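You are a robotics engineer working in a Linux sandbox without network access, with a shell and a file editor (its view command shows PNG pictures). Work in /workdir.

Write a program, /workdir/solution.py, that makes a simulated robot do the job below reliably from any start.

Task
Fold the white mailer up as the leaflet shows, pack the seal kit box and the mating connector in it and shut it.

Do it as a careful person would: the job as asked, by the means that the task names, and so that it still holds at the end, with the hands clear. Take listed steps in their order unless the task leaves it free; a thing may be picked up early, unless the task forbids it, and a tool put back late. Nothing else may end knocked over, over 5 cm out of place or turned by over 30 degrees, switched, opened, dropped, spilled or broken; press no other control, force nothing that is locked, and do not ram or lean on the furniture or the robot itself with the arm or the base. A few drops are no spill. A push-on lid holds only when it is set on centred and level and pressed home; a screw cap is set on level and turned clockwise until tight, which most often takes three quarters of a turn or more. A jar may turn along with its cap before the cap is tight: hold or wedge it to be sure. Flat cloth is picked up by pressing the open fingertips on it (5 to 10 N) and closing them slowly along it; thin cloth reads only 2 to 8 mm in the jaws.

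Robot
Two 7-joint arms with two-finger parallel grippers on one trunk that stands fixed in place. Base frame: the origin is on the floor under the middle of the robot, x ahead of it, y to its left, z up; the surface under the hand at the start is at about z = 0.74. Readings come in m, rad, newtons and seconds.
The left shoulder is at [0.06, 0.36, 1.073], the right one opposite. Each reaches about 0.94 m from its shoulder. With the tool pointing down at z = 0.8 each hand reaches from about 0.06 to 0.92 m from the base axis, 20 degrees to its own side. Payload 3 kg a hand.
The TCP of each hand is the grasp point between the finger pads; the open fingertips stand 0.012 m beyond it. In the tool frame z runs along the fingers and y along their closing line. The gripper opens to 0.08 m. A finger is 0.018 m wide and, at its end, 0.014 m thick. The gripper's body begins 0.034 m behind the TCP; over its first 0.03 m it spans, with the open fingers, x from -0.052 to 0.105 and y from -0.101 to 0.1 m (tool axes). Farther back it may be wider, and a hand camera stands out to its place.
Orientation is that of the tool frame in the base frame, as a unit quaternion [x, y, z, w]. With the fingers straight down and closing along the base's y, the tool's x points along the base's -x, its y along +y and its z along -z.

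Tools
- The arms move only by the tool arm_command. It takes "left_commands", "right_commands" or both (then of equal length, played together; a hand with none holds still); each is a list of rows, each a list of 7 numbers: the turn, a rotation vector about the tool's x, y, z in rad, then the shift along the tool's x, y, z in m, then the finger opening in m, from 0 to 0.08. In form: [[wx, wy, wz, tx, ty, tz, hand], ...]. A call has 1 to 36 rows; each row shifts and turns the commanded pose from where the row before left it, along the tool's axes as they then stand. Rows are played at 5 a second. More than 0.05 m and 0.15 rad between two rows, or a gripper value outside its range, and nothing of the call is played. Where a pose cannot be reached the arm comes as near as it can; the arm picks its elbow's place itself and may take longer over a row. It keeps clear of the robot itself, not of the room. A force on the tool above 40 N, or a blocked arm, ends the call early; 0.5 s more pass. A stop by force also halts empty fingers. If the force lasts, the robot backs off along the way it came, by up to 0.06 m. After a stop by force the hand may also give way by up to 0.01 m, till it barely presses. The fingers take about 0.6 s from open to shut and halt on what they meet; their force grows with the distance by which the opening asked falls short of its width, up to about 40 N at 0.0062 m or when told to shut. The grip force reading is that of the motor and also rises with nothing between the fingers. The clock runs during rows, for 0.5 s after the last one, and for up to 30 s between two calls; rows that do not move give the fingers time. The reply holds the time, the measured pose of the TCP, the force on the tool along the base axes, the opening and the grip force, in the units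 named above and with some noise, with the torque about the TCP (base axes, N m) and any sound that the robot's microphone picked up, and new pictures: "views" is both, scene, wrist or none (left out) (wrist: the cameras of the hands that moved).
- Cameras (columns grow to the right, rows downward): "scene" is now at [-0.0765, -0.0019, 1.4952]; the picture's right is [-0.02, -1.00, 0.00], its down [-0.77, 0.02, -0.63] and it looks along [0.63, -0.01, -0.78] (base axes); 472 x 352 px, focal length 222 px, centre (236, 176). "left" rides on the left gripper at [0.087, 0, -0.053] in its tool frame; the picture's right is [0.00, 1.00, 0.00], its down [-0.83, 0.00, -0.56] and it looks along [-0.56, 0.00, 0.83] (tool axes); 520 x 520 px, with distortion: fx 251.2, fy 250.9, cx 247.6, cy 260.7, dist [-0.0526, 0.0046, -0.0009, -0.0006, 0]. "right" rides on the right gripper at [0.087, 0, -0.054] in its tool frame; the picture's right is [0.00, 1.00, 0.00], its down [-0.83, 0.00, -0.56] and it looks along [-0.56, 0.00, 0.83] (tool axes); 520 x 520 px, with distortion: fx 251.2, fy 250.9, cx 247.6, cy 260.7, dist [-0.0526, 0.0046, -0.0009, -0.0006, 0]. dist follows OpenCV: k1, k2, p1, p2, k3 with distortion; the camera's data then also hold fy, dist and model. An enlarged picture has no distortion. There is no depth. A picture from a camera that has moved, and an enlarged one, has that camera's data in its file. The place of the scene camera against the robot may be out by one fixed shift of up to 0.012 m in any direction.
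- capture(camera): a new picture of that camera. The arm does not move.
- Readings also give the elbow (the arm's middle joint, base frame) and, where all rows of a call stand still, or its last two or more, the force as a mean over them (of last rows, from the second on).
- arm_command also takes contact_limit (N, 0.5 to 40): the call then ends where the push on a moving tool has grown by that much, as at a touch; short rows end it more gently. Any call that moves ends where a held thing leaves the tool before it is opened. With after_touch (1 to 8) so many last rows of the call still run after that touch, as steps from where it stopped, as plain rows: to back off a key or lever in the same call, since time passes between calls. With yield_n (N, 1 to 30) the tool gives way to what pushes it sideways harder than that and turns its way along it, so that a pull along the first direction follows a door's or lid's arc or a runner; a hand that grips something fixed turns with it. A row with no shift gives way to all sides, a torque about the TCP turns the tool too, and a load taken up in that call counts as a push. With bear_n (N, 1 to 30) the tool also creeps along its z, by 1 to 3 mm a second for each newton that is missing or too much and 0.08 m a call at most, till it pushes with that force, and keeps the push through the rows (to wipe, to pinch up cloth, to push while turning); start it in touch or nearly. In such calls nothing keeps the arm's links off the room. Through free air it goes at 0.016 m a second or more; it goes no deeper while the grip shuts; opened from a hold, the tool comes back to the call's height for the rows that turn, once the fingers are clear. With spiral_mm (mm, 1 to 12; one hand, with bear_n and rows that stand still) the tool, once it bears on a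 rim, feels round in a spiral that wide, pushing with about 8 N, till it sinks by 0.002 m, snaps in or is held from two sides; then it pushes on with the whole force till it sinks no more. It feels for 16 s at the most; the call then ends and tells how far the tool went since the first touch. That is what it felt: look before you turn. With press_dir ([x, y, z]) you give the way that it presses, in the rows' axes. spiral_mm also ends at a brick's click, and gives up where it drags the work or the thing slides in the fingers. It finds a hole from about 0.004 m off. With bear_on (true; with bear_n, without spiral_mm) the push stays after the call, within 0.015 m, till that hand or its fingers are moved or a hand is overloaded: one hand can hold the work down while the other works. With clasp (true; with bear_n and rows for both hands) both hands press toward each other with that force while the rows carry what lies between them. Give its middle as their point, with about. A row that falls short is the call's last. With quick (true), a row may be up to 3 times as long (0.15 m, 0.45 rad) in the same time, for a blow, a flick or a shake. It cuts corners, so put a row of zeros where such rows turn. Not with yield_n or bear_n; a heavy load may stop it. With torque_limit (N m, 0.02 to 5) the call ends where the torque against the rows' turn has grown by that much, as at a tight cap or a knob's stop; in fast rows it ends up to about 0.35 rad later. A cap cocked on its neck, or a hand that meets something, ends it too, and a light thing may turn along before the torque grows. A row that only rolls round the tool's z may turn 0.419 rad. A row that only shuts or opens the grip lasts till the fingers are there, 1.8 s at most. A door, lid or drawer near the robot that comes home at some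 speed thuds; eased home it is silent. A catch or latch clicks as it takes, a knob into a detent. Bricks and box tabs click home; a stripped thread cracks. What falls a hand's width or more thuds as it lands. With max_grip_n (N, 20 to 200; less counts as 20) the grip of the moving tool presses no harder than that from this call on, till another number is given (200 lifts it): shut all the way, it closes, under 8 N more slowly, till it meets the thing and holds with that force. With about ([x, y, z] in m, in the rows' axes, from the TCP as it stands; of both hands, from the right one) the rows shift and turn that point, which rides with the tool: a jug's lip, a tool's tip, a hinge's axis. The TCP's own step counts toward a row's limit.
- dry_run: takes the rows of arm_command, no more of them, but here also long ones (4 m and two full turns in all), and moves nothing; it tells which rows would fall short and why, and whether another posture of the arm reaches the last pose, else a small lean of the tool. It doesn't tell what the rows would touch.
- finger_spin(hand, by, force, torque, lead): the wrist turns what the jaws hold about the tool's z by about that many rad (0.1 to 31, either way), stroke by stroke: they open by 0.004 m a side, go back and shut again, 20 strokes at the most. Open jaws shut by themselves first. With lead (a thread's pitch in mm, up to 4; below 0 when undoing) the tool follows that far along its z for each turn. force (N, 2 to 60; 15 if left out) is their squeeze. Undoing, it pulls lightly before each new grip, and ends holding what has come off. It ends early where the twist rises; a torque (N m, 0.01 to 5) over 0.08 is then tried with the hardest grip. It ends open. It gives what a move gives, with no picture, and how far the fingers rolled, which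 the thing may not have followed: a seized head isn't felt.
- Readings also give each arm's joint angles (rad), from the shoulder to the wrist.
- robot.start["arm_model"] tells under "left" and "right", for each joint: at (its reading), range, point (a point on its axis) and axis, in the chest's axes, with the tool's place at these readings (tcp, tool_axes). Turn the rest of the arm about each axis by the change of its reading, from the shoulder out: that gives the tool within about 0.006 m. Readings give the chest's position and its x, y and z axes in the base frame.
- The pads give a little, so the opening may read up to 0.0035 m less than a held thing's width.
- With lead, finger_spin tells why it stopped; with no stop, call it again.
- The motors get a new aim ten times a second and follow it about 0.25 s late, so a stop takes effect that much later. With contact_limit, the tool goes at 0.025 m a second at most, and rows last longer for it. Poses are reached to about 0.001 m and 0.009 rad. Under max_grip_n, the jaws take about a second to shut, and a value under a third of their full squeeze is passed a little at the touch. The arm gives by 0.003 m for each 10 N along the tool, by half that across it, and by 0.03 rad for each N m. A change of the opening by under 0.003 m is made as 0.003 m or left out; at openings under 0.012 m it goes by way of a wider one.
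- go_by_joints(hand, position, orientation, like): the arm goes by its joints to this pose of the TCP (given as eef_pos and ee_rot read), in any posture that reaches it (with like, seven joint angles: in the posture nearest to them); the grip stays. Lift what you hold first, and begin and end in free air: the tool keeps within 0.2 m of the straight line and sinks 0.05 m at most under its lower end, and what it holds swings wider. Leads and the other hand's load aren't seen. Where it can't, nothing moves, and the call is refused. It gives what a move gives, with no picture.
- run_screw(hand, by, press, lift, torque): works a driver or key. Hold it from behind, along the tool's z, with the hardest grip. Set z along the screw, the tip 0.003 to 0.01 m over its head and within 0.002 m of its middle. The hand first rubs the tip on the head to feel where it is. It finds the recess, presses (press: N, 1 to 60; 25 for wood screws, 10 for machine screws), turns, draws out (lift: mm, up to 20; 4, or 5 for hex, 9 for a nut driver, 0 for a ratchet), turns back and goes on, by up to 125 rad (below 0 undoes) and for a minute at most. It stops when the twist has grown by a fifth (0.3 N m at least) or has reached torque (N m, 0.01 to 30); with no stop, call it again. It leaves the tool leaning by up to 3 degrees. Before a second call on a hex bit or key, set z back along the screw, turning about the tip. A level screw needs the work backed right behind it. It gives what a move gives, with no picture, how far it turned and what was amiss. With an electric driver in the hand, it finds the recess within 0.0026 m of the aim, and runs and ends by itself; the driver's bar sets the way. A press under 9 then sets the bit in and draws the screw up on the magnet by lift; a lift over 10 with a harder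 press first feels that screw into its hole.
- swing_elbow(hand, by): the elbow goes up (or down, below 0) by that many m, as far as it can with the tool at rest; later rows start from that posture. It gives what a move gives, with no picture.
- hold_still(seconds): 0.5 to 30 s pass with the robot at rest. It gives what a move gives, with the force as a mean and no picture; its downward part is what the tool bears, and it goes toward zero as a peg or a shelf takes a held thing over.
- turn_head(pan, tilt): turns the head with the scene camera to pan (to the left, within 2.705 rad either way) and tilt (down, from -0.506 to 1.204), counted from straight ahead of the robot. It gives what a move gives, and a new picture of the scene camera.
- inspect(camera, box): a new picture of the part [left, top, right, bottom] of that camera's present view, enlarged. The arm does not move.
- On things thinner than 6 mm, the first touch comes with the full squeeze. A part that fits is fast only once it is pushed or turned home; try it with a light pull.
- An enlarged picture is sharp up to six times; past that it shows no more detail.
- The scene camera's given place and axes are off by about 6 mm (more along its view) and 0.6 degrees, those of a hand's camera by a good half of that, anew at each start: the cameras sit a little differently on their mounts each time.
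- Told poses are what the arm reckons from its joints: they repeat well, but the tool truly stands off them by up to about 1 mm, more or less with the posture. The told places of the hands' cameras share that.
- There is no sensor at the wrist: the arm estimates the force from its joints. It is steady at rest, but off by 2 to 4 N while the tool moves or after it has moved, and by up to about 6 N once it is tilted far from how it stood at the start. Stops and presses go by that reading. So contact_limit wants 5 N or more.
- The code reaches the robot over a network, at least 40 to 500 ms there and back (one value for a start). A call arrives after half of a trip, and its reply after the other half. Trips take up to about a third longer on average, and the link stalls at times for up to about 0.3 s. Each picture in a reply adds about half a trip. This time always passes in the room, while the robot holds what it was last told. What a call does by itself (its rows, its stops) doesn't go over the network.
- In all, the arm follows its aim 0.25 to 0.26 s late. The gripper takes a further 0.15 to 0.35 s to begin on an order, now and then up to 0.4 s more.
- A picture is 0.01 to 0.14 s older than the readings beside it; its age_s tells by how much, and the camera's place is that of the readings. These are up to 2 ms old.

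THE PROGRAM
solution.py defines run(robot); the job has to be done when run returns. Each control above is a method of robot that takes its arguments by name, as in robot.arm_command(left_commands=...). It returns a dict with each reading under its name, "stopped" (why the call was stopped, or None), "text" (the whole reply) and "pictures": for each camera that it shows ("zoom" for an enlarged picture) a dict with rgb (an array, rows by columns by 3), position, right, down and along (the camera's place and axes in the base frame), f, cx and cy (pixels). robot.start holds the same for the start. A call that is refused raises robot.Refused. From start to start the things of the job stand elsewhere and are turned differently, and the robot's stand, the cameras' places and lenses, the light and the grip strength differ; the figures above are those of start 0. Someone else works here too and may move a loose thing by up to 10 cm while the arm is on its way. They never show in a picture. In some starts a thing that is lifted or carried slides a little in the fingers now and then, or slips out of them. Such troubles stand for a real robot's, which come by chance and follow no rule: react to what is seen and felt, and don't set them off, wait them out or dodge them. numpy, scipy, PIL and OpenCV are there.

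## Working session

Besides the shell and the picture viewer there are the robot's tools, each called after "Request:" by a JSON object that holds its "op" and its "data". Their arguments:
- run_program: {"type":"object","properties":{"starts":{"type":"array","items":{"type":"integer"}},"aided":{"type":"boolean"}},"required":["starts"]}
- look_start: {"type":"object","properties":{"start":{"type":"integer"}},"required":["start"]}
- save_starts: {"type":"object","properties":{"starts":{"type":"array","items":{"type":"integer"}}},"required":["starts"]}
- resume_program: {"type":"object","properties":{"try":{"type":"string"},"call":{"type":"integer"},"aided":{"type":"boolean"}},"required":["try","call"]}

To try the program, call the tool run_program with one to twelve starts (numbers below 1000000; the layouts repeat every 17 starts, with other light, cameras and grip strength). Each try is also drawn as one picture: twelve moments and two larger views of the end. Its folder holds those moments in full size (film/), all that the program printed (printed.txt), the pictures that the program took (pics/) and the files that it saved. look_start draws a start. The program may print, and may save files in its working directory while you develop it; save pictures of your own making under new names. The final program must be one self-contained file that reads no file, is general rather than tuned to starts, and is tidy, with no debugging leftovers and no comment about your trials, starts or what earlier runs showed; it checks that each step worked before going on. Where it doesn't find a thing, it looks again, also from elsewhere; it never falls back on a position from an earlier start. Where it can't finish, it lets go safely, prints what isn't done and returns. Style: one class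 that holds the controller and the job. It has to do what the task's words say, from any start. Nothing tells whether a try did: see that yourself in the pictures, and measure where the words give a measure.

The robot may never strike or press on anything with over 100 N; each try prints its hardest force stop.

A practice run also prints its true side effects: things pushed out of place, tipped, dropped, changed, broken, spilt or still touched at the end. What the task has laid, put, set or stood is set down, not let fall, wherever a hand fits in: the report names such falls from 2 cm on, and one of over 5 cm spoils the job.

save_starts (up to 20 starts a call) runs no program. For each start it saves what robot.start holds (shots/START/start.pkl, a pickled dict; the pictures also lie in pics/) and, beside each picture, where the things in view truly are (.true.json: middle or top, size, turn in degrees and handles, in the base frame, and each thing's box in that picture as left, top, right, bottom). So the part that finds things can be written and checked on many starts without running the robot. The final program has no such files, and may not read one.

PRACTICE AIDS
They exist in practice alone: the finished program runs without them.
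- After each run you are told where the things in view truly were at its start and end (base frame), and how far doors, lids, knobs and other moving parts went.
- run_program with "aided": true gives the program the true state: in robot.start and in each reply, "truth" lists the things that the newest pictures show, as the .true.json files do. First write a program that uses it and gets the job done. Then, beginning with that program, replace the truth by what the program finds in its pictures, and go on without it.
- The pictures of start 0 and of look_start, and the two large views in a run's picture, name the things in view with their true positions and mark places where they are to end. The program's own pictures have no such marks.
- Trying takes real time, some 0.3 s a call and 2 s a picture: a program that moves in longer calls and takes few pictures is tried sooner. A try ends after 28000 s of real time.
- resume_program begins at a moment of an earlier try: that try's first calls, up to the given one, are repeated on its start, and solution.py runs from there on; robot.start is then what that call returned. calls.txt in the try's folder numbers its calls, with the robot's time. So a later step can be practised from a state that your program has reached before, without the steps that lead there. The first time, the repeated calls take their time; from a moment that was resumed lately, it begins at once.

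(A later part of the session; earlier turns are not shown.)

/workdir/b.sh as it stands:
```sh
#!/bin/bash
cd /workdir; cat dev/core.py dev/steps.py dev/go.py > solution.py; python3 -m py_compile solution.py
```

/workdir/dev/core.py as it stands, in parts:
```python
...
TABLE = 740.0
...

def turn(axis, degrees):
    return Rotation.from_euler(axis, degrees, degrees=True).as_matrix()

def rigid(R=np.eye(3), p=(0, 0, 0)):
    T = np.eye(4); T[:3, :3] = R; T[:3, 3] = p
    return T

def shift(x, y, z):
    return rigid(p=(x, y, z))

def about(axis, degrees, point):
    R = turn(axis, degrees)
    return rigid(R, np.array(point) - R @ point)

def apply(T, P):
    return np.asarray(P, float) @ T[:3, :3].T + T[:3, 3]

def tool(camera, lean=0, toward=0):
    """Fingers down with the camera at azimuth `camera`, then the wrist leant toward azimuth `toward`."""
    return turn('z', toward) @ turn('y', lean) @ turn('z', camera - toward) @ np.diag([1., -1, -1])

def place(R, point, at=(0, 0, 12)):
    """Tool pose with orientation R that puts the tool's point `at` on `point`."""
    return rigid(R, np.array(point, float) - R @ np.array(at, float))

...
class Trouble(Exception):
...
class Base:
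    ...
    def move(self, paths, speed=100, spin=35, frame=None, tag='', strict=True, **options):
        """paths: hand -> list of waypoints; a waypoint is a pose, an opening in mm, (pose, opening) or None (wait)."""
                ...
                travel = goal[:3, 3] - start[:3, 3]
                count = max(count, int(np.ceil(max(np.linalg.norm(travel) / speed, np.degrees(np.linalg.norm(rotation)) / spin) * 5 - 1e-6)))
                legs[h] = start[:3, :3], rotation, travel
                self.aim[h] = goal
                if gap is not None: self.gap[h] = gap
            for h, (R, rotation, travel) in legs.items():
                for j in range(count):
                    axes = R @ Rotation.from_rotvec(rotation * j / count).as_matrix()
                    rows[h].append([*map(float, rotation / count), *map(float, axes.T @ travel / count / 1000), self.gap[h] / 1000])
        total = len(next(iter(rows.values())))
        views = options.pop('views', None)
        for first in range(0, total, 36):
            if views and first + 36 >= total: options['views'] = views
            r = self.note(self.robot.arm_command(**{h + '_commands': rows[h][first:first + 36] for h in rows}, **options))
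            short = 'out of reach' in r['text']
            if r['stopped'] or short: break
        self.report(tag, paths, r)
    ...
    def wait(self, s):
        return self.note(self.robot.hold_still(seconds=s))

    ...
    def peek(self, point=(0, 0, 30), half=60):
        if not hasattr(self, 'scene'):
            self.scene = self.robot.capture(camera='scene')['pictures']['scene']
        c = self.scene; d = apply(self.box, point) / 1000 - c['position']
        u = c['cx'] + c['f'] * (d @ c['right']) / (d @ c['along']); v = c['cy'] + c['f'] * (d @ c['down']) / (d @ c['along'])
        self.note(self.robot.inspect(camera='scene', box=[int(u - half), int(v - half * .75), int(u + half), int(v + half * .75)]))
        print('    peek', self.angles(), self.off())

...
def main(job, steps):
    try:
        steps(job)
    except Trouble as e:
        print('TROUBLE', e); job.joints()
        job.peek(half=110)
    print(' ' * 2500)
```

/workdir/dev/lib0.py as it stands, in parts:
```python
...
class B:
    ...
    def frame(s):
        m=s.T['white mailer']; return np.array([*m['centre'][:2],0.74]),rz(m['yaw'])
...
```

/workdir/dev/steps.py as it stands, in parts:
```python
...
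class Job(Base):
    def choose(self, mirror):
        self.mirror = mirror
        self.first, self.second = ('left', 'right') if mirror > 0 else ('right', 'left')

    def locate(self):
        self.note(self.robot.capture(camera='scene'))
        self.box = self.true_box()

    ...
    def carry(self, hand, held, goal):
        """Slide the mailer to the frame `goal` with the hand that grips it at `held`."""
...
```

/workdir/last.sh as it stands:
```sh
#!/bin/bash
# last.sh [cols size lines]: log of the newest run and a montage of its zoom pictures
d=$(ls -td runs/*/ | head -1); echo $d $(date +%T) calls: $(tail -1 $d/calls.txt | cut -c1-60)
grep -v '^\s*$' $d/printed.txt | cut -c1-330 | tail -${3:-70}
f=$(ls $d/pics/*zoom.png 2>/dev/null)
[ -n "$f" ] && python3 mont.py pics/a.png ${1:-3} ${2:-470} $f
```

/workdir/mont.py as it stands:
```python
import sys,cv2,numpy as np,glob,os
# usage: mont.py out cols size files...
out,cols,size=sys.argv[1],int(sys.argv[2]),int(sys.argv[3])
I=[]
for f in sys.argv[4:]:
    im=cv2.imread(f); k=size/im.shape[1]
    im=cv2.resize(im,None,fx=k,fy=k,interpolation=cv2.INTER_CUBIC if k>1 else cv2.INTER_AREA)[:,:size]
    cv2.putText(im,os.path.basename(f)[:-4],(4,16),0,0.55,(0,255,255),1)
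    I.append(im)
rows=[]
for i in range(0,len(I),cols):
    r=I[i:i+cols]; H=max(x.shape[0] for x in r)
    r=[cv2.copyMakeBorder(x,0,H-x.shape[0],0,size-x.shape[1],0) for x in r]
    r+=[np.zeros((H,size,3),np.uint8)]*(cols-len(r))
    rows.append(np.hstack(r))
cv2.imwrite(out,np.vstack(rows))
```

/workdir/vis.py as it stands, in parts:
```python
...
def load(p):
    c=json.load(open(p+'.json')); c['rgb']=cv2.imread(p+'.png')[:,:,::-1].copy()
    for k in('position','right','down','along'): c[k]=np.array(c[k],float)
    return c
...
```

```bash
cd /workdir && cat > dev/model.py <<'EOF'
"""Offline geometry: blank kinematics, hand boxes, clearances, simple IK."""
import sys, pickle, numpy as np, cv2
sys.path.insert(0, '/workdir/dev')
from core import *
def _panels():
    P = {'base': (None, None, None, [(-88.2, -54), (88.2, -54), (88.2, 54), (-88.2, 54)]),
         'fw': ('base', (0, -54), (0, -1), [(-85, -54), (85, -54), (85, -118.5), (-85, -118.5)]),
         'bw': ('base', (0, 54), (0, 1), [(-85, 54), (85, 54), (85, 119), (-85, 119)]),
         'lid': ('bw', (0, 119), (0, 1), [(-77.3, 119), (77.3, 119), (77.3, 223.7), (-77.3, 223.7)]),
         'tf': ('lid', (0, 223.7), (0, 1), [(-72, 223.7), (72, 223.7), (72, 259), (66, 275), (50, 281.3), (-50, 281.3), (-66, 275), (-72, 259)])}
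    ear = [(85, 116.5), (109.5, 114.5), (134.3, 100.3), (134.3, 60), (130, 56.5), (85, 56.5)]
    wing = [(77, 121.5), (86, 123), (95, 127), (110, 139), (120, 151), (131.5, 166.5), (131.5, 197), (77, 216.5)]
    for k, s in (('l', -1), ('r', 1)):
        m = lambda pts, t=1: [(s * x, t * y) for x, y in pts]
        P[k + 'fe'] = ('fw', (85 * s, 0), (s, 0), m(ear, -1))
        P[k + 'be'] = ('bw', (85 * s, 0), (s, 0), m(ear))
        P[k + 'lw'] = ('lid', (77 * s, 0), (s, 0), m(wing))
        P[k + 'ow'] = ('base', (88.2 * s, 0), (s, 0), m([(88.2, -55.3), (153.3, -55.3), (153.3, 55.3), (88.2, 55.3)]))
        P[k + 'wt'] = (k + 'ow', (153.3 * s, 0), (s, 0), m([(153.3, -53), (160, -53), (160, 53), (153.3, 53)]))
        P[k + 'iw'] = (k + 'wt', (160 * s, 0), (s, 0), m([(160, -51.5), (222.3, -48.2), (222.3, 48.2), (160, 51.5)]))
    return P
PANELS = _panels()
def frames(ang):
    F = {}
    for k, (par, p, u, poly) in PANELS.items():
        if par is None: F[k] = shift(0, 0, 1.5); continue
        R = Rotation.from_rotvec(np.radians(ang.get(k, 0)) * np.array([u[1], -u[0], 0.])).as_matrix()
        p = np.array([*p, 0.]); F[k] = F[par] @ rigid(R, p - R @ p)
    return F
def _samples(poly, step=3):
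    poly = np.array(poly, float); pts = []
    for a, b in zip(poly, np.roll(poly, -1, 0)):
        pts += list(np.linspace(a, b, int(np.linalg.norm(b - a) / 2) + 2))
    for x in np.arange(poly[:, 0].min(), poly[:, 0].max(), step * 2):
        for y in np.arange(poly[:, 1].min(), poly[:, 1].max(), step * 2):
            if cv2.pointPolygonTest(poly.astype(np.float32), (float(x), float(y)), False) > 0: pts.append((x, y))
    return np.c_[np.array(pts), np.zeros(len(pts))]
SAMPLES = {k: _samples(v[3]) for k, v in PANELS.items()}
def cloud(ang):
    F = frames(ang)
    return {k: apply(F[k], SAMPLES[k]) for k in PANELS}
def boxes(gap):
    g = gap / 2; B = {}
    for n, s in (('+', 1), ('-', -1)):
        for nm, a, b, z0, z1 in (('tip', 0, 14.3, -5.5, 12), ('mid', 3, 21, -16, -5.5), ('root', 3, 26, -34, -16)):
            ys = sorted((s * (g + a), s * (g + b))); B[nm + n] = ((-9, ys[0], z0), (9, ys[1], z1))
    B.update(body=((-20, -100, -107), (20, 100, -34)), blk=((-52, -15, -80), (-20, 15, -43)), cam=((72, -15, -82), (108, 15, -48)),
             brk=((20, -6, -95), (72, 6, -58)), wrist=((-42, -42, -260), (42, 42, -107)))
    return list(B), np.array([v[0] for v in B.values()], float), np.array([v[1] for v in B.values()], float)
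def sdist(P, lo, hi):
    d = np.maximum(lo[:, None] - P[None], P[None] - hi[:, None])
    return np.linalg.norm(np.maximum(d, 0), axis=2) + np.minimum(d.max(2), 0)
def corners(lo, hi):
    return np.array([[[(l, h)[i][0], (l, h)[j][1], (l, h)[k][2]] for i in (0, 1) for j in (0, 1) for k in (0, 1)] for l, h in zip(lo, hi)])
def hand_points(T, gap):
    n, lo, hi = boxes(gap); pts = []
    for l, h in zip(lo, hi):
        g = [np.linspace(l[i], h[i], int((h[i] - l[i]) / 12) + 2) for i in range(3)]
        Q = np.stack(np.meshgrid(*g), -1).reshape(-1, 3); pts.append(Q[((Q == l) | (Q == h)).any(1)])
    return apply(T, np.vstack(pts))
def clear(T, gap, C, limit=12):
    """[(distance, hand part, thing)] for everything nearer than limit."""
    n, lo, hi = boxes(gap); inv = np.linalg.inv(T); out = []
    for k, P in C.items():
        d = sdist(apply(inv, P), lo, hi).min(1) - (0 if k == 'other' else 1.5)
        out += [(round(float(x), 1), nm, k) for x, nm in zip(d, n) if x < limit]
    z = apply(T, corners(lo, hi).reshape(-1, 3))[:, 2].reshape(-1, 8).min(1)
    out += [(round(float(x), 1), nm, 'table') for x, nm in zip(z, n) if x < limit]
    return sorted(out)
def show(tag, T, gap, ang, other=None, limit=10):
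    C = cloud(ang)
    if other is not None: C['other'] = hand_points(*other)
    seen = set(); out = []
    for d, nm, k in clear(T, gap, C, limit):
        key = (nm if nm[-1] not in '+-' else nm[-1], k)
        if key not in seen: seen.add(key); out.append(f'{nm}/{k}={d}')
    print(tag, ' '.join(out))
START = pickle.load(open('/workdir/shots/12/start.pkl', 'rb'))
ARM = START['arm_model']
def fk(h, q):
    m = ARM[h]; T = np.eye(4); pts, axes = [], []
    for p, a, d in zip(1000 * np.array(m['point']) + (0, 0, 1073), np.array(m['axis']), np.array(q) - m['at']):
        pts.append(apply(T, p)); axes.append(T[:3, :3] @ a)
        R = Rotation.from_rotvec(a / np.linalg.norm(a) * d).as_matrix(); T = T @ rigid(R, p - R @ p)
    return T @ rigid(np.array(m['tool_axes']).T, 1000 * np.array(m['tcp']) + (0, 0, 1073)), np.array(pts), np.array(axes)
def ik(h, W, q):
    q = np.array(q, float); lo, hi = np.array(ARM[h]['range']).T
    for _ in range(150):
        T, p, a = fk(h, q)
        e = np.r_[(W[:3, 3] - T[:3, 3]) / 300, Rotation.from_matrix(W[:3, :3] @ T[:3, :3].T).as_rotvec()]
        if np.linalg.norm(e) < 1e-3: break
        J = np.vstack([np.cross(a, T[:3, 3] - p).T / 300, a.T])
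        w = 1 / (1 + 0.02 / np.maximum(np.minimum(q - lo, hi - q), 0.01) ** 2); Jw = J * w
        dq = Jw.T @ np.linalg.solve(Jw @ J.T + 1e-4 * np.eye(6), e)
        q = np.clip(q + dq * min(1, 0.2 / np.abs(dq).max()), lo, hi)
    return q, float(np.linalg.norm(e)), p
EOF
cat > t.py <<'EOF'
import sys; sys.path.insert(0,'dev')
from model import *
import itertools
# holder: left hand on the front wall, far end
def wallgrip(x, wall=88, tilt=25, depth=48):
    return about('x', -wall, (0,-54,1.5)) @ place(turn('z',-tilt) @ tool(180,90,-90), (x,-54-depth,1.5))
H = wallgrip(-55)
print(H)
show('holder', H, 3, dict(fw=88,bw=80), limit=25)
hp = hand_points(H,3)
# search pusher orientation for the right back ear
for g in (0,20,45,70,90,115,135):
    ang = dict(fw=88,bw=85,rbe=g,rfe=0)
    C = cloud(ang); C['other']=hp[::3]; F = frames(ang)['rbe']
    res=[]
    for h,r in ((20,40),(40,42)):
      p = apply(F,(85+r,54+h,-1.5)); n = -F[:3,2]
      for lean in (0,20,35,45,55,65):
        for az in range(-90,91,30):
          if lean==0 and az: continue
          for roll in (0,90,180,270):
            R = tool(az+roll,lean,az)
            cs = np.array([[x,y,12] for x in(-9,9) for y in (-14.3,14.3)]) @ R.T
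            c = cs[np.argmin(cs@n)]
            T = place(R, p - n*(c@n))
            out = [o for o in clear(T,0,C,40) if not (o[1][-1] in '+-' and o[2]=='rbe' and o[0]>-2)]
            res.append((out[0][0] if out else 40,h,lean,az,roll,out[0][1]+'/'+out[0][2] if out else ''))
    res.sort(reverse=True); print(g); [print('   ',x) for x in res[:9]]
EOF
time python3 t.py
```

```text
[[ -0.91   0.     0.42 -60.07]
 [  0.01   1.     0.03 -56.05]
 [ -0.42   0.03  -0.91  60.34]
 [  0.     0.     0.     1.  ]]
holder tip+/fw=-0.0 tip-/fw=0.0 mid+/lfe=11.4 mid-/lfe=11.4 body/fw=16.9 body/lfe=17.8 body/llw=24.2
0
    (16.0, 40, 65, 90, 180, 'blk/table')
    (15.6, 40, 65, 60, 180, 'blk/table')
    (15.6, 40, 65, 30, 180, 'blk/table')
    (10.5, 40, 65, 0, 180, 'cam/rlw')
    (6.0, 40, 45, 90, 0, 'cam/table')
    (5.6, 40, 55, 60, 180, 'cam/rlw')
    (5.6, 40, 45, 60, 0, 'cam/table')
    (4.0, 40, 45, 30, 0, 'blk/rlw')
    (3.1, 20, 35, 60, 0, 'blk/rlw')
20
    (14.1, 40, 65, 30, 180, 'cam/rlw')
    (14.1, 40, 65, 0, 180, 'blk/riw')
    (10.1, 40, 65, 60, 180, 'cam/rlw')
    (8.3, 40, 65, 90, 180, 'cam/rlw')
    (0.9, 40, 45, 30, 0, 'blk/rlw')
    (0.5, 40, 45, 0, 0, 'blk/rlw')
    (-0.7, 40, 55, 0, 180, 'cam/rlw')
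    (-1.3, 40, 55, 30, 180, 'cam/rlw')
    (-1.4, 40, 45, 90, 0, 'blk/rlw')
45
    (15.7, 40, 65, 0, 180, 'blk/riw')
    (10.0, 20, 35, 30, 180, 'brk/rlw')
    (8.7, 40, 45, 30, 180, 'cam/rlw')
    (7.1, 40, 35, 30, 180, 'body/rlw')
    (6.5, 40, 55, 0, 180, 'cam/rlw')
    (6.3, 40, 45, 0, 180, 'cam/rlw')
    (6.2, 40, 35, 0, 180, 'cam/rlw')
    (5.7, 40, 45, -30, 0, 'body/rfe')
    (4.9, 20, 55, 0, 180, 'cam/rlw')
70
    (24.2, 40, 55, 0, 180, 'cam/rlw')
    (17.3, 40, 65, 0, 180, 'blk/riw')
    (16.3, 40, 45, 0, 180, 'body/rlw')
    (15.4, 40, 35, 0, 90, 'body/rlw')
    (15.3, 20, 35, 0, 180, 'body/rfe')
    (14.7, 20, 45, 0, 180, 'tip+/row')
    (13.9, 40, 35, 0, 270, 'blk/rlw')
    (13.1, 20, 45, 30, 180, 'body/rlw')
    (12.1, 40, 65, 30, 180, 'cam/rlw')
90
    (16.8, 40, 20, -90, 0, 'blk/rlw')
    (13.5, 40, 20, -60, 0, 'blk/rlw')
    (13.3, 40, 65, 0, 180, 'body/rfe')
    (12.4, 40, 35, -90, 0, 'brk/rfe')
    (11.1, 40, 55, 0, 180, 'body/rlw')
    (10.9, 20, 55, 30, 180, 'blk/riw')
    (10.2, 40, 35, 0, 90, 'brk/rlw')
    (8.5, 40, 35, -30, 180, 'body/rfe')
    (8.5, 40, 35, -30, 0, 'body/rfe')
115
    (17.3, 40, 20, -90, 0, 'body/other')
    (14.3, 40, 20, -60, 0, 'body/fw')
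    (13.2, 40, 35, -90, 0, 'brk/fw')
    (8.9, 40, 35, -30, 270, 'body/lid')
    (8.9, 40, 35, -30, 90, 'body/lid')
    (7.2, 20, 20, -90, 0, 'brk/fw')
    (6.6, 40, 45, -90, 0, 'brk/fw')
    (4.3, 40, 45, 0, 90, 'body/riw')
    (4.2, 40, 45, -30, 270, 'body/riw')
135
    (10.6, 40, 20, -60, 0, 'body/rlw')
    (6.9, 40, 20, -90, 0, 'body/other')
    (5.5, 40, 35, -30, 270, 'body/rfe')
    (4.1, 40, 45, -30, 270, 'body/riw')
    (4.1, 40, 45, -30, 90, 'body/riw')
    (2.7, 20, 20, -90, 0, 'body/other')
    (2.6, 20, 35, -30, 270, 'body/riw')
    (2.2, 40, 35, -60, 0, 'cam/rfe')
    (2.1, 40, 45, -90, 0, 'body/other')
real	0m10.494s
user	0m10.353s
sys	0m0.304s
```

```bash
cd /workdir && cat > t.py <<'EOF'
import sys; sys.path.insert(0,'dev')
from model import *
def wallgrip(x, wall=88, tilt=25, depth=48):
    return about('x', -wall, (0,-54,1.5)) @ place(turn('z',-tilt) @ tool(180,90,-90), (x,-54-depth,1.5))
H = (wallgrip(-55),3)
def ear(end, g, wall, h=36, r=40, lean=60, az=0):
    F = frames(dict(fw=wall,bw=wall,rbe=g,rfe=g))['rbe' if end>0 else 'rfe']
    p = apply(F,(85+r,end*(54+h),-1.5)); n=-F[:3,2]
    R = tool(az+180,lean,az)
    cs = np.array([[x,y,12] for x in(-9,9) for y in (-14.3,14.3)]) @ R.T
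    return place(R, p - n*(cs@n).min())
for g,az,lean in ((0,10,62),(20,5,62),(45,0,60),(70,0,55),(90,0,50),(105,0,50),(115,0,50)):
    T=ear(1,g,86,az=az,lean=lean); show(f'be {g} {apply(T,(0,0,12))}',T,0,dict(fw=88,bw=86,rbe=g),H,14)
for g,az,lean in ((0,-10,50),(20,-5,50),(45,0,50),(70,0,50),(90,0,50),(105,0,50),(115,0,50)):
    T=ear(-1,g,88,az=az,lean=lean); show(f'fe {g} {apply(T,(0,0,12))}',T,0,dict(fw=88,bw=80,rbe=55,rfe=g),H,14)
def jaws(I,O):
    d=np.subtract(I,O); gap=np.hypot(*d); lean=np.degrees(np.arctan2(d[1],-d[0])); m=np.add(I,O)/2
    return place(tool(-90,lean,0),(m[0],0,m[1])),gap
for I,O,a in (((42,68.1),(90.5,40),90),((43,50),(90.2,32),115),((51.5,33),(90,28),140),((66,28),(90,27),160),((79.5,27),(90,27),180)):
    T,g=jaws(I,O); show(f'roll {a} {g:.0f}',T,g,dict(fw=88,bw=80,rbe=88,rfe=88,row=90,rwt=90,riw=a-90),H,20)
EOF
python3 t.py
```

```text
be 0 [125.    74.74  36.14] tip-/rbe=1.9 cam/rlw=3.8
be 20 [129.72  62.4   37.  ] tip-/rbe=4.3 cam/rlw=6.5
be 45 [128.99  43.96  38.29] cam/rlw=5.5 tip-/rbe=7.3
be 70 [117.92  26.    39.55] tip-/rbe=9.4
be 90 [101.48  16.61  40.2 ] tip+/rbe=9.2 tip-/rbe=9.2 body/rlw=9.9
be 105 [93.65 12.89 40.46] body/rlw=3.8 body/rfe=8.7 tip+/rbe=9.2 tip-/rbe=12.8
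be 115 [87.24 11.44 40.56] body/rlw=-1.1 body/rfe=5.2 tip+/rbe=8.6
fe 0 [125.   -73.39  36.84] tip+/rfe=2.1
fe 20 [129.69 -61.07  37.27] tip+/rfe=4.1
fe 45 [128.97 -42.66  37.92] tip+/rfe=6.8
fe 70 [117.9  -24.68  38.55] tip+/rfe=8.8 tip-/rfe=13.7
fe 90 [101.48 -15.28  38.87] tip+/rfe=9.2 tip-/rfe=9.3 body/rlw=10.0 root+/rbe=13.2
fe 105 [ 93.65 -11.55  39.  ] body/rlw=4.0 root+/rbe=7.0 tip-/rfe=9.2 tip+/rfe=12.7
fe 115 [ 87.24 -10.1   39.05] body/rlw=-0.8 root+/rbe=4.3 tip-/rfe=8.5
roll 90 56 tip+/riw=1.1 tip-/row=1.9 tip-/rfe=2.3 tip-/rbe=2.7 tip-/rwt=14.4 blk/rlw=16.6 blk/lid=19.5 tip-/riw=19.6
roll 115 51 tip+/riw=-0.3 tip-/row=0.6 tip-/rfe=2.0 tip-/rbe=2.1 body/row=12.9 body/rwt=12.9 body/riw=15.3 blk/rlw=15.4 root-/rwt=15.7 blk/lid=16.8
roll 140 39 tip-/row=0.7 tip+/riw=1.3 tip-/rfe=1.8 tip-/rbe=1.9 body/row=6.5 body/rwt=6.5 body/riw=7.3 root-/rwt=8.3 body/rbe=14.3 body/rfe=14.5 blk/rlw=14.7 root-/riw=14.9 blk/lid=15.0 blk/row=15.5 blk/rwt=15.5 blk/riw=16.3 blk/rbe=17.0
roll 160 24 tip+/riw=-0.1 tip-/row=0.5 tip-/rbe=1.8 tip-/rfe=1.8 root-/rwt=4.9 body/row=5.0 body/rwt=5.0 body/riw=5.3 root-/riw=11.6 body/rbe=12.8 body/rfe=13.1 blk/row=14.0 blk/rwt=14.0 blk/riw=14.3 blk/rlw=14.4 blk/lid=14.6 blk/rbe=15.4 root+/rwt=15.4 tip+/rfe=18.5 tip+/rbe=18.7 blk/bw=19.9
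roll 180 10 tip-/row=0.3 tip+/riw=0.5 tip-/rbe=1.8 tip-/rfe=1.8 root-/rwt=3.3 root+/rwt=3.5 body/riw=4.9 body/row=4.9 body/rwt=4.9 tip+/rbe=5.7 tip+/rfe=5.7 tip-/riw=7.0 tip+/row=7.2 body/rbe=12.6 body/rfe=12.9 blk/riw=13.9 blk/row=13.9 blk/rwt=13.9 blk/lid=14.4 blk/rlw=14.5 blk/rbe=15.2 blk/bw=19.7
```

```bash
cd /workdir && cat >> dev/steps.py <<'EOF'

    def wall_grip(self, wall=88, x=-55, tilt=25, depth=48):
        return about('x', -wall, (0, -54, 1.5)) @ place(turn('z', -tilt) @ tool(180, 90, -90), (x, -54 - depth, 1.5))

    def take_front_wall(self, hand, wall=79):
        self.move({hand: [(shift(0, 0, 60) @ self.wall_grip(wall), 45)]}, 200, 40)
        self.move({hand: [self.wall_grip(wall), 0, None, None, None, self.wall_grip(88), None]}, 60, tag='take')

    def ear(self, hand, end):
        def pusher(angle, radius=40):
            wall = about('x', end * 87, (0, end * 54, 1.5)) @ about('y', -angle, (85, 0, 1.5))
            point, out = apply(wall, (85 + radius, end * 90, 0)), -wall[:3, 2]
            azimuth = end * np.interp(angle, (0, 45), (15, 0))
            R = tool(azimuth + 180, np.interp(angle, (45, 90), (62, 50)) if end > 0 else 50, azimuth)
            corners = np.array([[x, y, 0] for x in (-9, 9) for y in (-14.3, 14.3)]) @ R.T
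            return place(R, point - out * (corners @ out).min())
        start = shift(0, end * 14, 0) @ pusher(0)
        self.move({hand: [(shift(60, 0, 70) @ start, 0), shift(30, 0, 10) @ start, start]}, 150, 40)
        for angles in ((0, 15, 30, 45), (60, 75, 90), (98, 106)):
            self.move({hand: [pusher(a) for a in angles]}, 40, tag='ear')
        self.wait(15)
        self.move({hand: [pusher(a) for a in (90, 70, 50)] + [shift(50, 0, 20) @ pusher(50)]}, 60, tag='free')

    def side_wall(self, holder, hand):
        def pusher(fold, over=0, gap=0, lean=45, radius=112):
            panel = about('y', -fold, (88.2, 0, 1.5)) @ about('y', -over, (155, 0, 1.5))
            return place(tool(-90, lean, 0), apply(panel, (88.2 + radius, 0, 0)), (0, gap / 2 + 14.3, 12)), gap
        def jaws(inner, outer):
            d = np.subtract(inner, outer); middle = np.add(inner, outer) / 2
            return place(tool(-90, np.degrees(np.arctan2(d[1], -d[0])), 0), (middle[0], 0, middle[1])), float(np.hypot(*d))
        under = pusher(12, lean=42, radius=120)[0]
        self.move({holder: [shift(0, 0, 58) @ self.wall_grip(82)], hand: [(shift(45, 0, 60) @ under, 0), shift(45, 0, 0) @ under]}, 150, 40)
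        self.move({hand: [under]}, 60, tag='under'); self.peek((100, 0, 40), 60)
        self.move({holder: [self.wall_grip()], hand: [pusher(22, radius=118)]}, 60, tag='down')
        self.move({hand: [pusher(a) for a in (35, 50, 65)]}, 60, tag='raise')
        self.move({hand: [pusher(80), pusher(90), pusher(90, 10)]}, 40, tag='up'); self.peek((70, 0, 60), 45)
        self.move({hand: [pusher(90, 25, 20, 40), pusher(90, 40, 40, 35), pusher(90, 55, 56, 30)]}, 40, tag='over')
        for inner, outer in (((45, 82), (93, 54)), ((42, 68), (90.5, 40)), ((43, 50), (90.2, 32)), ((51.5, 33), (90, 28)), ((66, 28), (90, 27)), ((74, 27), (90, 27))):
            self.move({hand: [jaws(inner, outer)]}, 30, tag='roll')
        self.peek((70, 0, 60), 45)
        self.move({hand: [(jaws((80, 27), (90, 27))[0], 0), None, None, None, None]}, 30, tag='pinch')
        self.move({hand: [30, None, None, None]}, tag='open')
        self.move({hand: [shift(0, 0, 60) @ jaws((80, 27), (90, 27))[0]]}, tag='free')
        self.move({hand: [shift(120, 0, 80) @ jaws((80, 27), (90, 27))[0]]}, tag='free')
        self.peek((70, 0, 60), 45)
EOF
cat > dev/go.py <<'EOF'
def steps(j):
    j.choose(1); j.locate()
    j.box = rigid(turn('z', -90), (430, 21, TABLE))
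    A, B = j.first, j.second
    j.move({B: [shift(0, 0, 0) @ place(tool(180, 50, 0), (220, 60, 160))]}, 150, 40)
    j.take_front_wall(A)
    j.carry(A, j.wall_grip(), rigid(turn('z', -90), (520, 20, TABLE)))
    j.peek((50, 0, 40), 70)
    j.ear(B, 1); j.ear(B, -1)
    j.peek((70, 0, 40), 45)
    j.side_wall(A, B)
def run(robot): main(Job(robot), steps)
EOF
./b.sh; cut -c1-70 runs/028_start12/calls.txt | tail -4
```

```text
37 146.5 s hold_still
38 151.6 s arm_command
39 153.7 s arm_command
40 153.9 s inspect
```

Request:
{"op": "resume_program", "data": {"try": "028_start12", "call": 39, "aided": true}}

```text
start 12: the program ran to its end; ended at 223 s after 22 calls; force stops 1, the hardest at 213 N; side effects: spares box front is still touched; picture: runs/029_start12/film.png
truly, at the start (base frame, m): white mailer middle [0.43, -0.058, 0.741], turned -157.0 degrees; seal kit box middle [0.468, 0.414, 0.749], turned -141.0 degrees; white mailer inside top [0.432, -0.062, 0.743], turned -157.0 degrees; mating connector middle [0.389, -0.343, 0.75], turned 89.0 degrees; white mailer left lid wing middle [0.591, -0.176, 0.741], turned to 0.0 degrees (shut 90.0, open 0.0); white mailer tuck flap middle [0.53, -0.29, 0.741], turned to -0.0 degrees (shut 90.0, open 0.0); white mailer lid middle [0.498, -0.216, 0.741], turned to -0.0 degrees (shut 90.0, open 0.0); white mailer left front ear middle [0.497, 0.063, 0.741], turned to -0.0 degrees (shut 90.0, open 0.0); white mailer left back ear middle [0.564, -0.094, 0.741], turned to 0.0 degrees (shut 90.0, open 0.0); white mailer left inner wall middle [0.607, 0.018, 0.741], turned to 0.0 degrees (shut 90.0, open 0.0); white mailer back wall middle [0.465, -0.138, 0.741], turned to -0.0 degrees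 (shut 90.0, open 0.0); white mailer left wall top middle [0.575, 0.004, 0.741], turned to 0.0 degrees (shut 90.0, open 0.0); white mailer right lid wing middle [0.406, -0.256, 0.741], turned to 0.0 degrees (shut 90.0, open 0.0); white mailer left outer wall middle [0.542, -0.011, 0.741], turned to -0.0 degrees (shut 90.0, open 0.0); white mailer front wall middle [0.396, 0.021, 0.741], turned to 0.0 degrees (shut 90.0, open 0.0); white mailer right back ear middle [0.364, -0.18, 0.741], turned to 0.0 degrees (shut 90.0, open 0.0)
truly, at the end (base frame, m): white mailer middle [0.512, 0.022, 0.773], turned -90.0 degrees; seal kit box middle [0.468, 0.414, 0.749], turned -141.0 degrees; white mailer inside top [0.516, 0.022, 0.772], turned -90.0 degrees; mating connector middle [0.389, -0.343, 0.75], turned 89.0 degrees; white mailer left front ear middle [0.46, 0.13, 0.831], turned to -1.1 degrees (shut 90.0, open 0.0); white mailer front wall middle [0.461, 0.021, 0.831], turned to 52.5 degrees (shut 90.0, open 0.0); white mailer right inner wall middle [0.513, -0.17, 0.773], turned to 0.5 degrees (shut 90.0, open 0.0); white mailer right wall top middle [0.512, -0.135, 0.772], turned to 0.7 degrees (shut 90.0, open 0.0); white mailer left outer wall middle [0.512, 0.143, 0.773], turned to 0.5 degrees (shut 90.0, open 0.0); white mailer left wall top middle [0.512, 0.179, 0.774], turned to -0.2 degrees (shut 90.0, open 0.0); white mailer right outer wall middle [0.512, -0.099, 0.772], turned to 0.3 degrees (shut 90.0, open 0.0); white mailer right front ear middle [0.481, -0.076, 0.833], turned to 58.9 degrees (shut 90.0, open 0.0); white mailer left back ear middle [0.582, 0.131, 0.767], turned to -1.2 degrees (shut 90.0, open 0.0); white mailer back wall middle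 [0.583, 0.022, 0.768], turned to 72.4 degrees (shut 90.0, open 0.0); white mailer left inner wall middle [0.512, 0.214, 0.774], turned to 0.2 degrees (shut 90.0, open 0.0); white mailer right back ear middle [0.568, -0.076, 0.781], turned to 57.8 degrees (shut 90.0, open 0.0)
truly, parts that move: white mailer left lid wing turns from 90 (shut) to 0 (open) degrees: 0 at the start, 0 to 0.3 on the way, 0.2 at the end; white mailer tuck flap turns from 90 (shut) to 0 (open) degrees: -0 at the start, -0 to 1.7 on the way, 1.5 at the end; white mailer lid turns from 90 (shut) to 0 (open) degrees: -0 at the start, -0.5 to 14.1 on the way, 0.1 at the end; white mailer left front ear turns from 90 (shut) to 0 (open) degrees: -0 at the start, -1.2 to -0 on the way, -1.1 at the end; white mailer left back ear turns from 90 (shut) to 0 (open) degrees: 0 at the start, -5.3 to 0.1 on the way, -1.2 at the end; white mailer left inner wall turns from 90 (shut) to 0 (open) degrees: 0 at the start, 0 to 5.9 on the way, 0.2 at the end; white mailer back wall turns from 90 (shut) to 0 (open) degrees: -0 at the start, -0 to 138.3 on the way, 72.4 at the end; white mailer left wall top turns from 90 (shut) to 0 (open) degrees: 0 at the start, -0.3 to 4.7 on the way, -0.2 at the end
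```

```bash
cd /workdir && ./last.sh 3 480
```

```text
runs/029_start12/ 16:41:45 calls: 61 223.0 s inspect
[164] take l: e=[-0.   0.2 -0.5] F=[3 0 2] g=2.9 | bw=77.9 fw=88.0 lbe=-1.2 lfe=-1.2 lid=1.0 rfe=-1.1 riw=0.5 off(-1,0,0)
[165] carry l: e=[-0.1 -0.2 -0.3] F=[3 0 1] g=2.9 | bw=74.2 fw=88.1 lbe=-1.2 lfe=-1.2 rfe=-1.1 riw=0.5 off(0,89,0)
    peek bw=74.2 fw=88.1 lbe=-1.2 lfe=-1.2 rfe=-1.1 riw=0.5 off(-1,0,0)
[171] ear r: e=[ 0.8 -0.6 -0.2] F=[-1  2 -1] g=0.0 | bw=93.4 fw=90.1 lbe=-1.2 lfe=-1.2 low=0.5 rbe=34.6 rfe=-1.1 riw=0.5 rwt=0.5 off(0,-2,-1) z=2 tilt=2
[173] ear r: e=[ 1.3 -1.  -0.4] F=[-1  2  0] g=0.0 | bw=92.5 fw=88.3 lbe=-1.2 lfe=-1.2 low=0.5 rbe=87.2 rfe=-1.1 riw=0.5 rlw=1.4 rwt=0.7 off(-1,-1,-0)
[174] ear r: e=[ 1.4 -0.4 -0.5] F=[2 1 0] g=0.0 | bw=83.6 fw=88.0 lbe=-1.2 lfe=-1.1 low=0.5 rbe=98.5 rfe=-1.1 riw=0.5 rlw=1.4 rwt=0.7 off(-1,-0,0)
[192] free r: e=[ 0.9 -1.1 -0.7] F=[-1  0  0] g=0.0 | bw=79.1 fw=87.9 lbe=-1.2 lfe=-1.1 low=0.5 rbe=58.0 rfe=-1.1 riw=0.5 rlw=1.4 rwt=0.7 off(-1,0,0)
[197] ear r: e=[ 1.1 -2.1 -0.2] F=[0 0 0] g=0.0 | bw=77.5 fw=87.6 lbe=-1.2 lfe=-1.1 low=0.5 rbe=57.9 rfe=36.7 riw=0.5 rlw=1.4 rwt=0.7 off(-2,1,1)
[199] ear r: e=[ 1.2 -1.4 -0.4] F=[0 0 0] g=0.0 | bw=77.3 fw=87.7 lbe=-1.2 lfe=-1.1 low=0.5 rbe=57.9 rfe=86.5 riw=0.5 rlw=1.4 rwt=0.7 off(-2,0,0)
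[200] ear r: e=[ 0.9 -1.5 -0.1] F=[ 0 -1  0] g=0.0 | bw=77.2 fw=87.7 lbe=-1.2 lfe=-1.1 low=0.5 rbe=57.9 rfe=100.6 riw=0.5 rlw=1.4 rwt=0.7 off(-2,0,0)
[219] free r: e=[ 1.  -1.  -0.2] F=[-2  1  0] g=0.0 | bw=77.0 fw=87.8 lbe=-1.2 lfe=-1.1 low=0.5 rbe=57.9 rfe=58.9 riw=0.5 rlw=1.4 rwt=0.7 off(-1,-0,-0)
    peek bw=77.0 fw=87.8 lbe=-1.2 lfe=-1.1 low=0.5 rbe=57.9 rfe=58.9 riw=0.5 rlw=1.4 rwt=0.7 off(-1,-0,-0)
[223]  l: e=[-1.  -0.5 -0.2] F=[1 0 1] g=2.9 r: e=[ 1.7 -0.1 12.6] F=[0 0 1] g=0.0 | bw=72.4 fw=52.5 lbe=-1.2 lfe=-1.1 low=0.5 rbe=57.8 rfe=58.9 riw=0.5 rwt=0.7 off(-2,-8,0) z=32 tilt=30 stopped in row 14 (right hand): the force on the tool passed its limit at 213 N (the readings are from after the stop); the commanded pose is n
TROUBLE stopped in row 14 (right hand): the force on the tool passed its limit at 213 N (the readings are from after the stop); the commanded pose is now the measured one
    q [-0.73  0.61  1.04  2.53 -1.11  0.13 -0.34] [-0.25  0.49  0.31  2.35  1.15  0.65 -1.02]
    peek bw=72.4 fw=52.5 lbe=-1.2 lfe=-1.1 low=0.5 rbe=57.8 rfe=58.9 riw=0.5 rwt=0.7 off(-2,-8,0) z=32 tilt=30
```

View /workdir/pics/a.png

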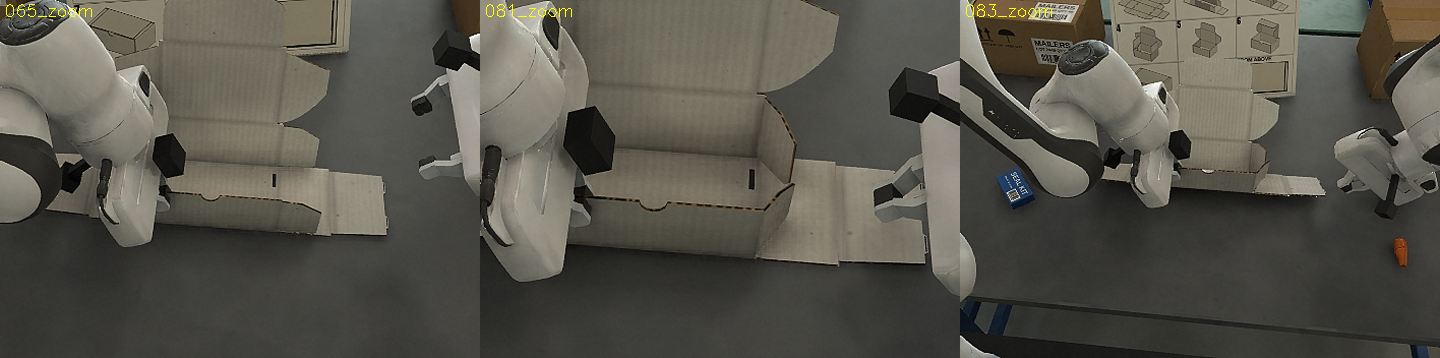

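```bash
cd /workdir && python3 - <<'EOF'
s=open('dev/core.py').read()
s=s.replace("def turn(axis","""# Corners of the gripper's body, its side box and its camera, in the tool frame.
HULL = np.array([(x, y, z) for xs, w, zs in (((-20, 20), 100, (-34, -107)), ((-52,), 15, (-43, -80)), ((108,), 15, (-48, -82)))
                 for x in xs for y in (-w, w) for z in zs], float)

def turn(axis""",1)
s=s.replace("""                    rows[h].append(""","""                    if (HULL @ axes[2]).min() + self.aim[h][2, 3] - travel[2] * (1 - j / count) < TABLE - 2:
                        raise Trouble('the hand would meet the table')
                    rows[h].append(""")
open('dev/core.py','w').write(s)
s=open('dev/steps.py').read()
a=s.index("        def pusher(fold, over=0"); b=s.index("        def jaws(")
s=s[:a]+'''        def pusher(fold, over=0, gap=0, lean=45, radius=112, roll=90, y=0):
            panel = about('y', -fold, (88.2, 0, 1.5)) @ about('y', -over, (155, 0, 1.5))
            reach = gap / 2 + 14.3
            corner = (9, 0, 12) if roll == 0 else (0, reach, 12) if roll == 90 else (9, reach, 12)
            return place(tool(180 + roll, lean, 0), apply(panel, (88.2 + radius, y, 0)), corner), gap
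'''+s[b:]
a=s.index("        under = pusher(12"); b=s.index("        self.move({hand: [pusher(80)")
s=s[:a]+'''        under = pusher(8, lean=47, radius=120, roll=0, y=-28)[0]
        self.move({holder: [about('x', -20, (0, 54, 0)) @ self.wall_grip(86)], hand: [(shift(35, 0, 60) @ under, 0), shift(35, 0, 5) @ under]}, 120, 40)
        self.move({hand: [shift(25, 0, 0) @ under, under]}, 40, tag='under'); self.peek((100, 0, 40), 60)
        self.move({holder: [self.wall_grip()], hand: [pusher(20, radius=116, roll=0, y=-10)]}, 40, tag='down')
        self.move({hand: [pusher(35, roll=0), pusher(45, roll=30), pusher(55, roll=60), pusher(68)]}, 60, tag='raise')
'''+s[b:]
open('dev/steps.py','w').write(s)
EOF
cat > dev/go.py <<'EOF'
def steps(j):
    j.choose(1); j.locate()
    j.box = rigid(turn('z', -90), (520, 20, TABLE))
    A, B = j.first, j.second
    j.gap[A] = 0
    j.side_wall(A, B)
def run(robot): main(Job(robot), steps)
EOF
./b.sh; cut -c1-70 runs/029_start12/calls.txt | tail -5
```

```text
57 216.2 s hold_still
58 218.8 s arm_command
59 219.0 s inspect
60 222.8 s arm_command
61 223.0 s inspect
```

Request:
{"op": "resume_program", "data": {"try": "029_start12", "call": 58, "aided": true}}

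```text
start 12: the program ran to its end; ended at 250 s after 22 calls; force stops 0; side effects: spares box front is still touched; picture: runs/030_start12/film.png
truly, at the start (base frame, m): white mailer middle [0.43, -0.058, 0.741], turned -157.0 degrees; seal kit box middle [0.468, 0.414, 0.749], turned -141.0 degrees; white mailer inside top [0.432, -0.062, 0.743], turned -157.0 degrees; mating connector middle [0.389, -0.343, 0.75], turned 89.0 degrees; white mailer left lid wing middle [0.591, -0.176, 0.741], turned to 0.0 degrees (shut 90.0, open 0.0); white mailer tuck flap middle [0.53, -0.29, 0.741], turned to -0.0 degrees (shut 90.0, open 0.0); white mailer lid middle [0.498, -0.216, 0.741], turned to -0.0 degrees (shut 90.0, open 0.0); white mailer left front ear middle [0.497, 0.063, 0.741], turned to -0.0 degrees (shut 90.0, open 0.0); white mailer left back ear middle [0.564, -0.094, 0.741], turned to 0.0 degrees (shut 90.0, open 0.0); white mailer left inner wall middle [0.607, 0.018, 0.741], turned to 0.0 degrees (shut 90.0, open 0.0); white mailer back wall middle [0.465, -0.138, 0.741], turned to -0.0 degrees (shut 90.0, open 0.0); white mailer left wall top middle [0.575, 0.004, 0.741], turned to 0.0 degrees (shut 90.0, open 0.0); white mailer right lid wing middle [0.406, -0.256, 0.741], turned to 0.0 degrees (shut 90.0, open 0.0); white mailer left outer wall middle [0.542, -0.011, 0.741], turned to -0.0 degrees (shut 90.0, open 0.0); white mailer front wall middle [0.396, 0.021, 0.741], turned to 0.0 degrees (shut 90.0, open 0.0); white mailer right back ear middle [0.364, -0.18, 0.741], turned to 0.0 degrees (shut 90.0, open 0.0)
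truly, at the end (base frame, m): white mailer middle [0.52, 0.021, 0.742], turned -90.0 degrees; seal kit box middle [0.468, 0.414, 0.749], turned -141.0 degrees; white mailer inside top [0.524, 0.021, 0.743], turned -90.0 degrees; mating connector middle [0.389, -0.343, 0.75], turned 89.0 degrees; white mailer left front ear middle [0.464, 0.129, 0.773], turned to -1.1 degrees (shut 90.0, open 0.0); white mailer front wall middle [0.465, 0.02, 0.774], turned to 87.7 degrees (shut 90.0, open 0.0); white mailer right inner wall middle [0.521, -0.167, 0.76], turned to -0.7 degrees (shut 90.0, open 0.0); white mailer left outer wall middle [0.519, 0.142, 0.742], turned to 0.5 degrees (shut 90.0, open 0.0); white mailer right wall top middle [0.521, -0.136, 0.744], turned to 28.6 degrees (shut 90.0, open 0.0); white mailer left wall top middle [0.519, 0.177, 0.742], turned to -0.2 degrees (shut 90.0, open 0.0); white mailer left back ear middle [0.583, 0.13, 0.771], turned to -1.2 degrees (shut 90.0, open 0.0); white mailer right lid wing middle [0.608, -0.08, 0.854], turned to 1.4 degrees (shut 90.0, open 0.0); white mailer back wall middle [0.584, 0.021, 0.773], turned to 73.1 degrees (shut 90.0, open 0.0); white mailer right front ear middle [0.486, -0.077, 0.774], turned to 58.9 degrees (shut 90.0, open 0.0); white mailer right back ear middle [0.564, -0.077, 0.777], turned to 57.8 degrees (shut 90.0, open 0.0); white mailer right outer wall middle [0.521, -0.1, 0.742], turned to 0.1 degrees (shut 90.0, open 0.0)
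truly, parts that move: white mailer left lid wing turns from 90 (shut) to 0 (open) degrees: 0 at the start, 0 to 0.2 on the way, 0.2 at the end; white mailer tuck flap turns from 90 (shut) to 0 (open) degrees: -0 at the start, -0 to 1.5 on the way, 1.5 at the end; white mailer lid turns from 90 (shut) to 0 (open) degrees: -0 at the start, -0 to 1.4 on the way, 0.5 at the end; white mailer left front ear turns from 90 (shut) to 0 (open) degrees: -0 at the start, -1.2 to -0 on the way, -1.1 at the end; white mailer left back ear turns from 90 (shut) to 0 (open) degrees: 0 at the start, -1.2 to 0 on the way, -1.2 at the end; white mailer left inner wall turns from 90 (shut) to 0 (open) degrees: 0 at the start, 0 to 0.2 on the way, 0.2 at the end; white mailer back wall turns from 90 (shut) to 0 (open) degrees: -0 at the start, -0 to 93.4 on the way, 73.1 at the end; white mailer left wall top turns from 90 (shut) to 0 (open) degrees: 0 at the start, -0.2 to 0 on the way, -0.2 at the end
```

```bash
cd /workdir && ./last.sh 2 600
```

```text
runs/030_start12/ 16:52:13 calls: 80 250.2 s inspect
[223] under r: e=[ 2.   0.4 -0.2] F=[ 6  2 -1] g=0.0 | bw=73.9 fw=87.3 lbe=-1.2 lfe=-1.1 low=0.5 rbe=57.9 rfe=58.9 riw=0.5 row=2.0 rwt=0.7 off(-4,4,0) z=18 tilt=19
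    peek bw=73.9 fw=87.3 lbe=-1.2 lfe=-1.1 low=0.5 rbe=57.9 rfe=58.9 riw=0.5 row=2.1 rwt=0.7 off(-4,4,0) z=18 tilt=19
[226] down l: e=[-0.3  0.5  1. ] F=[-2  2  2] g=2.8 r: e=[-0.9 -0.3 -0.1] F=[0 0 0] g=0.0 | bw=73.3 fw=86.9 lbe=-1.2 lfe=-1.1 low=0.5 rbe=57.8 rfe=59.0 riw=11.8 row=11.0 rwt=12.9 off(-1,2,1)
[230] raise r: e=[-0.4 -0.1 -0.6] F=[ 1  1 -1] g=0.0 | bw=73.3 fw=87.7 lbe=-1.2 lfe=-1.1 low=0.5 rbe=57.8 rfe=58.9 riw=-0.7 rlw=1.4 rwt=28.6 off(-1,-0,0)
[232] up r: e=[-1.  -1.2  0.1] F=[-1  1  0] g=0.0 | bw=73.2 fw=87.7 lbe=-1.2 lfe=-1.1 low=0.5 lid=0.5 rbe=57.8 rfe=58.9 riw=-0.7 rlw=1.4 rwt=28.6 off(-1,0,0)
    peek fw=87.7 lbe=-1.2 lfe=-1.1 low=0.5 lid=0.5 rbe=57.8 rfe=58.9 riw=-0.7 rlw=1.4 rwt=28.6 off(-1,-0,0)
[234] over r: e=[-0.6 -0.2  0.4] F=[0 0 0] g=56.0 | bw=73.2 fw=87.7 lbe=-1.2 lfe=-1.1 low=0.5 rbe=57.8 rfe=58.9 riw=-0.7 rlw=1.4 rwt=28.6 off(-1,0,0)
[236] roll r: e=[-0.6 -0.4  0. ] F=[0 0 0] g=56.0 | bw=73.2 fw=87.7 lfe=-1.1 low=0.5 lid=0.5 rbe=57.8 rfe=58.9 riw=-0.7 rlw=1.4 rwt=28.6 off(-1,0,0)
[237] roll r: e=[-0.7 -1.   0.3] F=[-1  0 -1] g=56.0 | bw=73.2 fw=87.8 lfe=-1.1 low=0.5 lid=0.5 rbe=57.8 rfe=58.9 riw=-0.7 rlw=1.4 rwt=28.6 off(-1,0,0)
[238] roll r: e=[-1.1 -0.7  0.1] F=[-1  0 -1] g=50.0 | bw=73.2 fw=87.7 lfe=-1.1 low=0.5 lid=0.5 rbe=57.8 rfe=58.9 riw=-0.7 rlw=1.4 rwt=28.6 off(-1,0,0)
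[240] roll r: e=[-1.1 -0.6 -0.3] F=[-1  0  0] g=39.0 | bw=73.2 fw=87.7 lbe=-1.2 lfe=-1.1 low=0.5 rbe=57.8 rfe=58.9 riw=-0.7 rlw=1.4 rwt=28.6 off(-0,0,0)
[241] roll r: e=[-0.4 -0.9  0.2] F=[0 0 0] g=24.0 | bw=73.2 fw=87.7 lbe=-1.2 lfe=-1.1 low=0.5 rbe=57.8 rfe=58.9 riw=-0.7 rlw=1.4 rwt=28.6 off(-1,0,0)
[242] roll r: e=[-0.8 -0.6  0.7] F=[0 0 0] g=16.0 | bw=73.2 fw=87.7 lbe=-1.2 lfe=-1.1 low=0.5 rbe=57.8 rfe=58.9 riw=-0.7 rlw=1.4 rwt=28.6 off(-1,0,0)
    peek bw=73.2 fw=87.7 lbe=-1.2 lfe=-1.1 low=0.5 rbe=57.8 rfe=58.9 riw=-0.7 rlw=1.4 rwt=28.6 off(-1,0,0)
[244] pinch r: e=[-0.7 -0.1  0.6] F=[ 0 -1 -1] g=0.0 | bw=73.2 fw=87.7 lbe=-1.2 lfe=-1.1 low=0.5 rbe=57.8 rfe=58.9 riw=-0.7 rlw=1.4 rwt=28.6 off(-1,0,0)
[247] open r: e=[-0.7 -0.2  0.6] F=[-1  0 -1] g=30.0 | bw=73.2 fw=87.7 lbe=-1.2 lfe=-1.1 low=0.5 rbe=57.8 rfe=58.9 riw=-0.7 rlw=1.4 rwt=28.6 off(-1,0,0)
[248] free r: e=[-0.5 -0.8  0.7] F=[-1 -1 -2] g=30.0 | bw=73.2 fw=87.7 lfe=-1.1 low=0.5 lid=0.5 rbe=57.8 rfe=58.9 riw=-0.7 rlw=1.4 rwt=28.6 off(-1,0,0)
[250] free r: e=[-1.3 -0.5  0.1] F=[-1  0  0] g=30.0 | bw=73.1 fw=87.8 lbe=-1.2 lfe=-1.1 low=0.5 rbe=57.8 rfe=58.9 riw=-0.7 rlw=1.4 rwt=28.6 off(-1,0,0)
    peek bw=73.1 fw=87.7 lbe=-1.2 lfe=-1.1 low=0.5 rbe=57.8 rfe=58.9 riw=-0.7 rlw=1.4 rwt=28.6 off(-1,0,0)
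```

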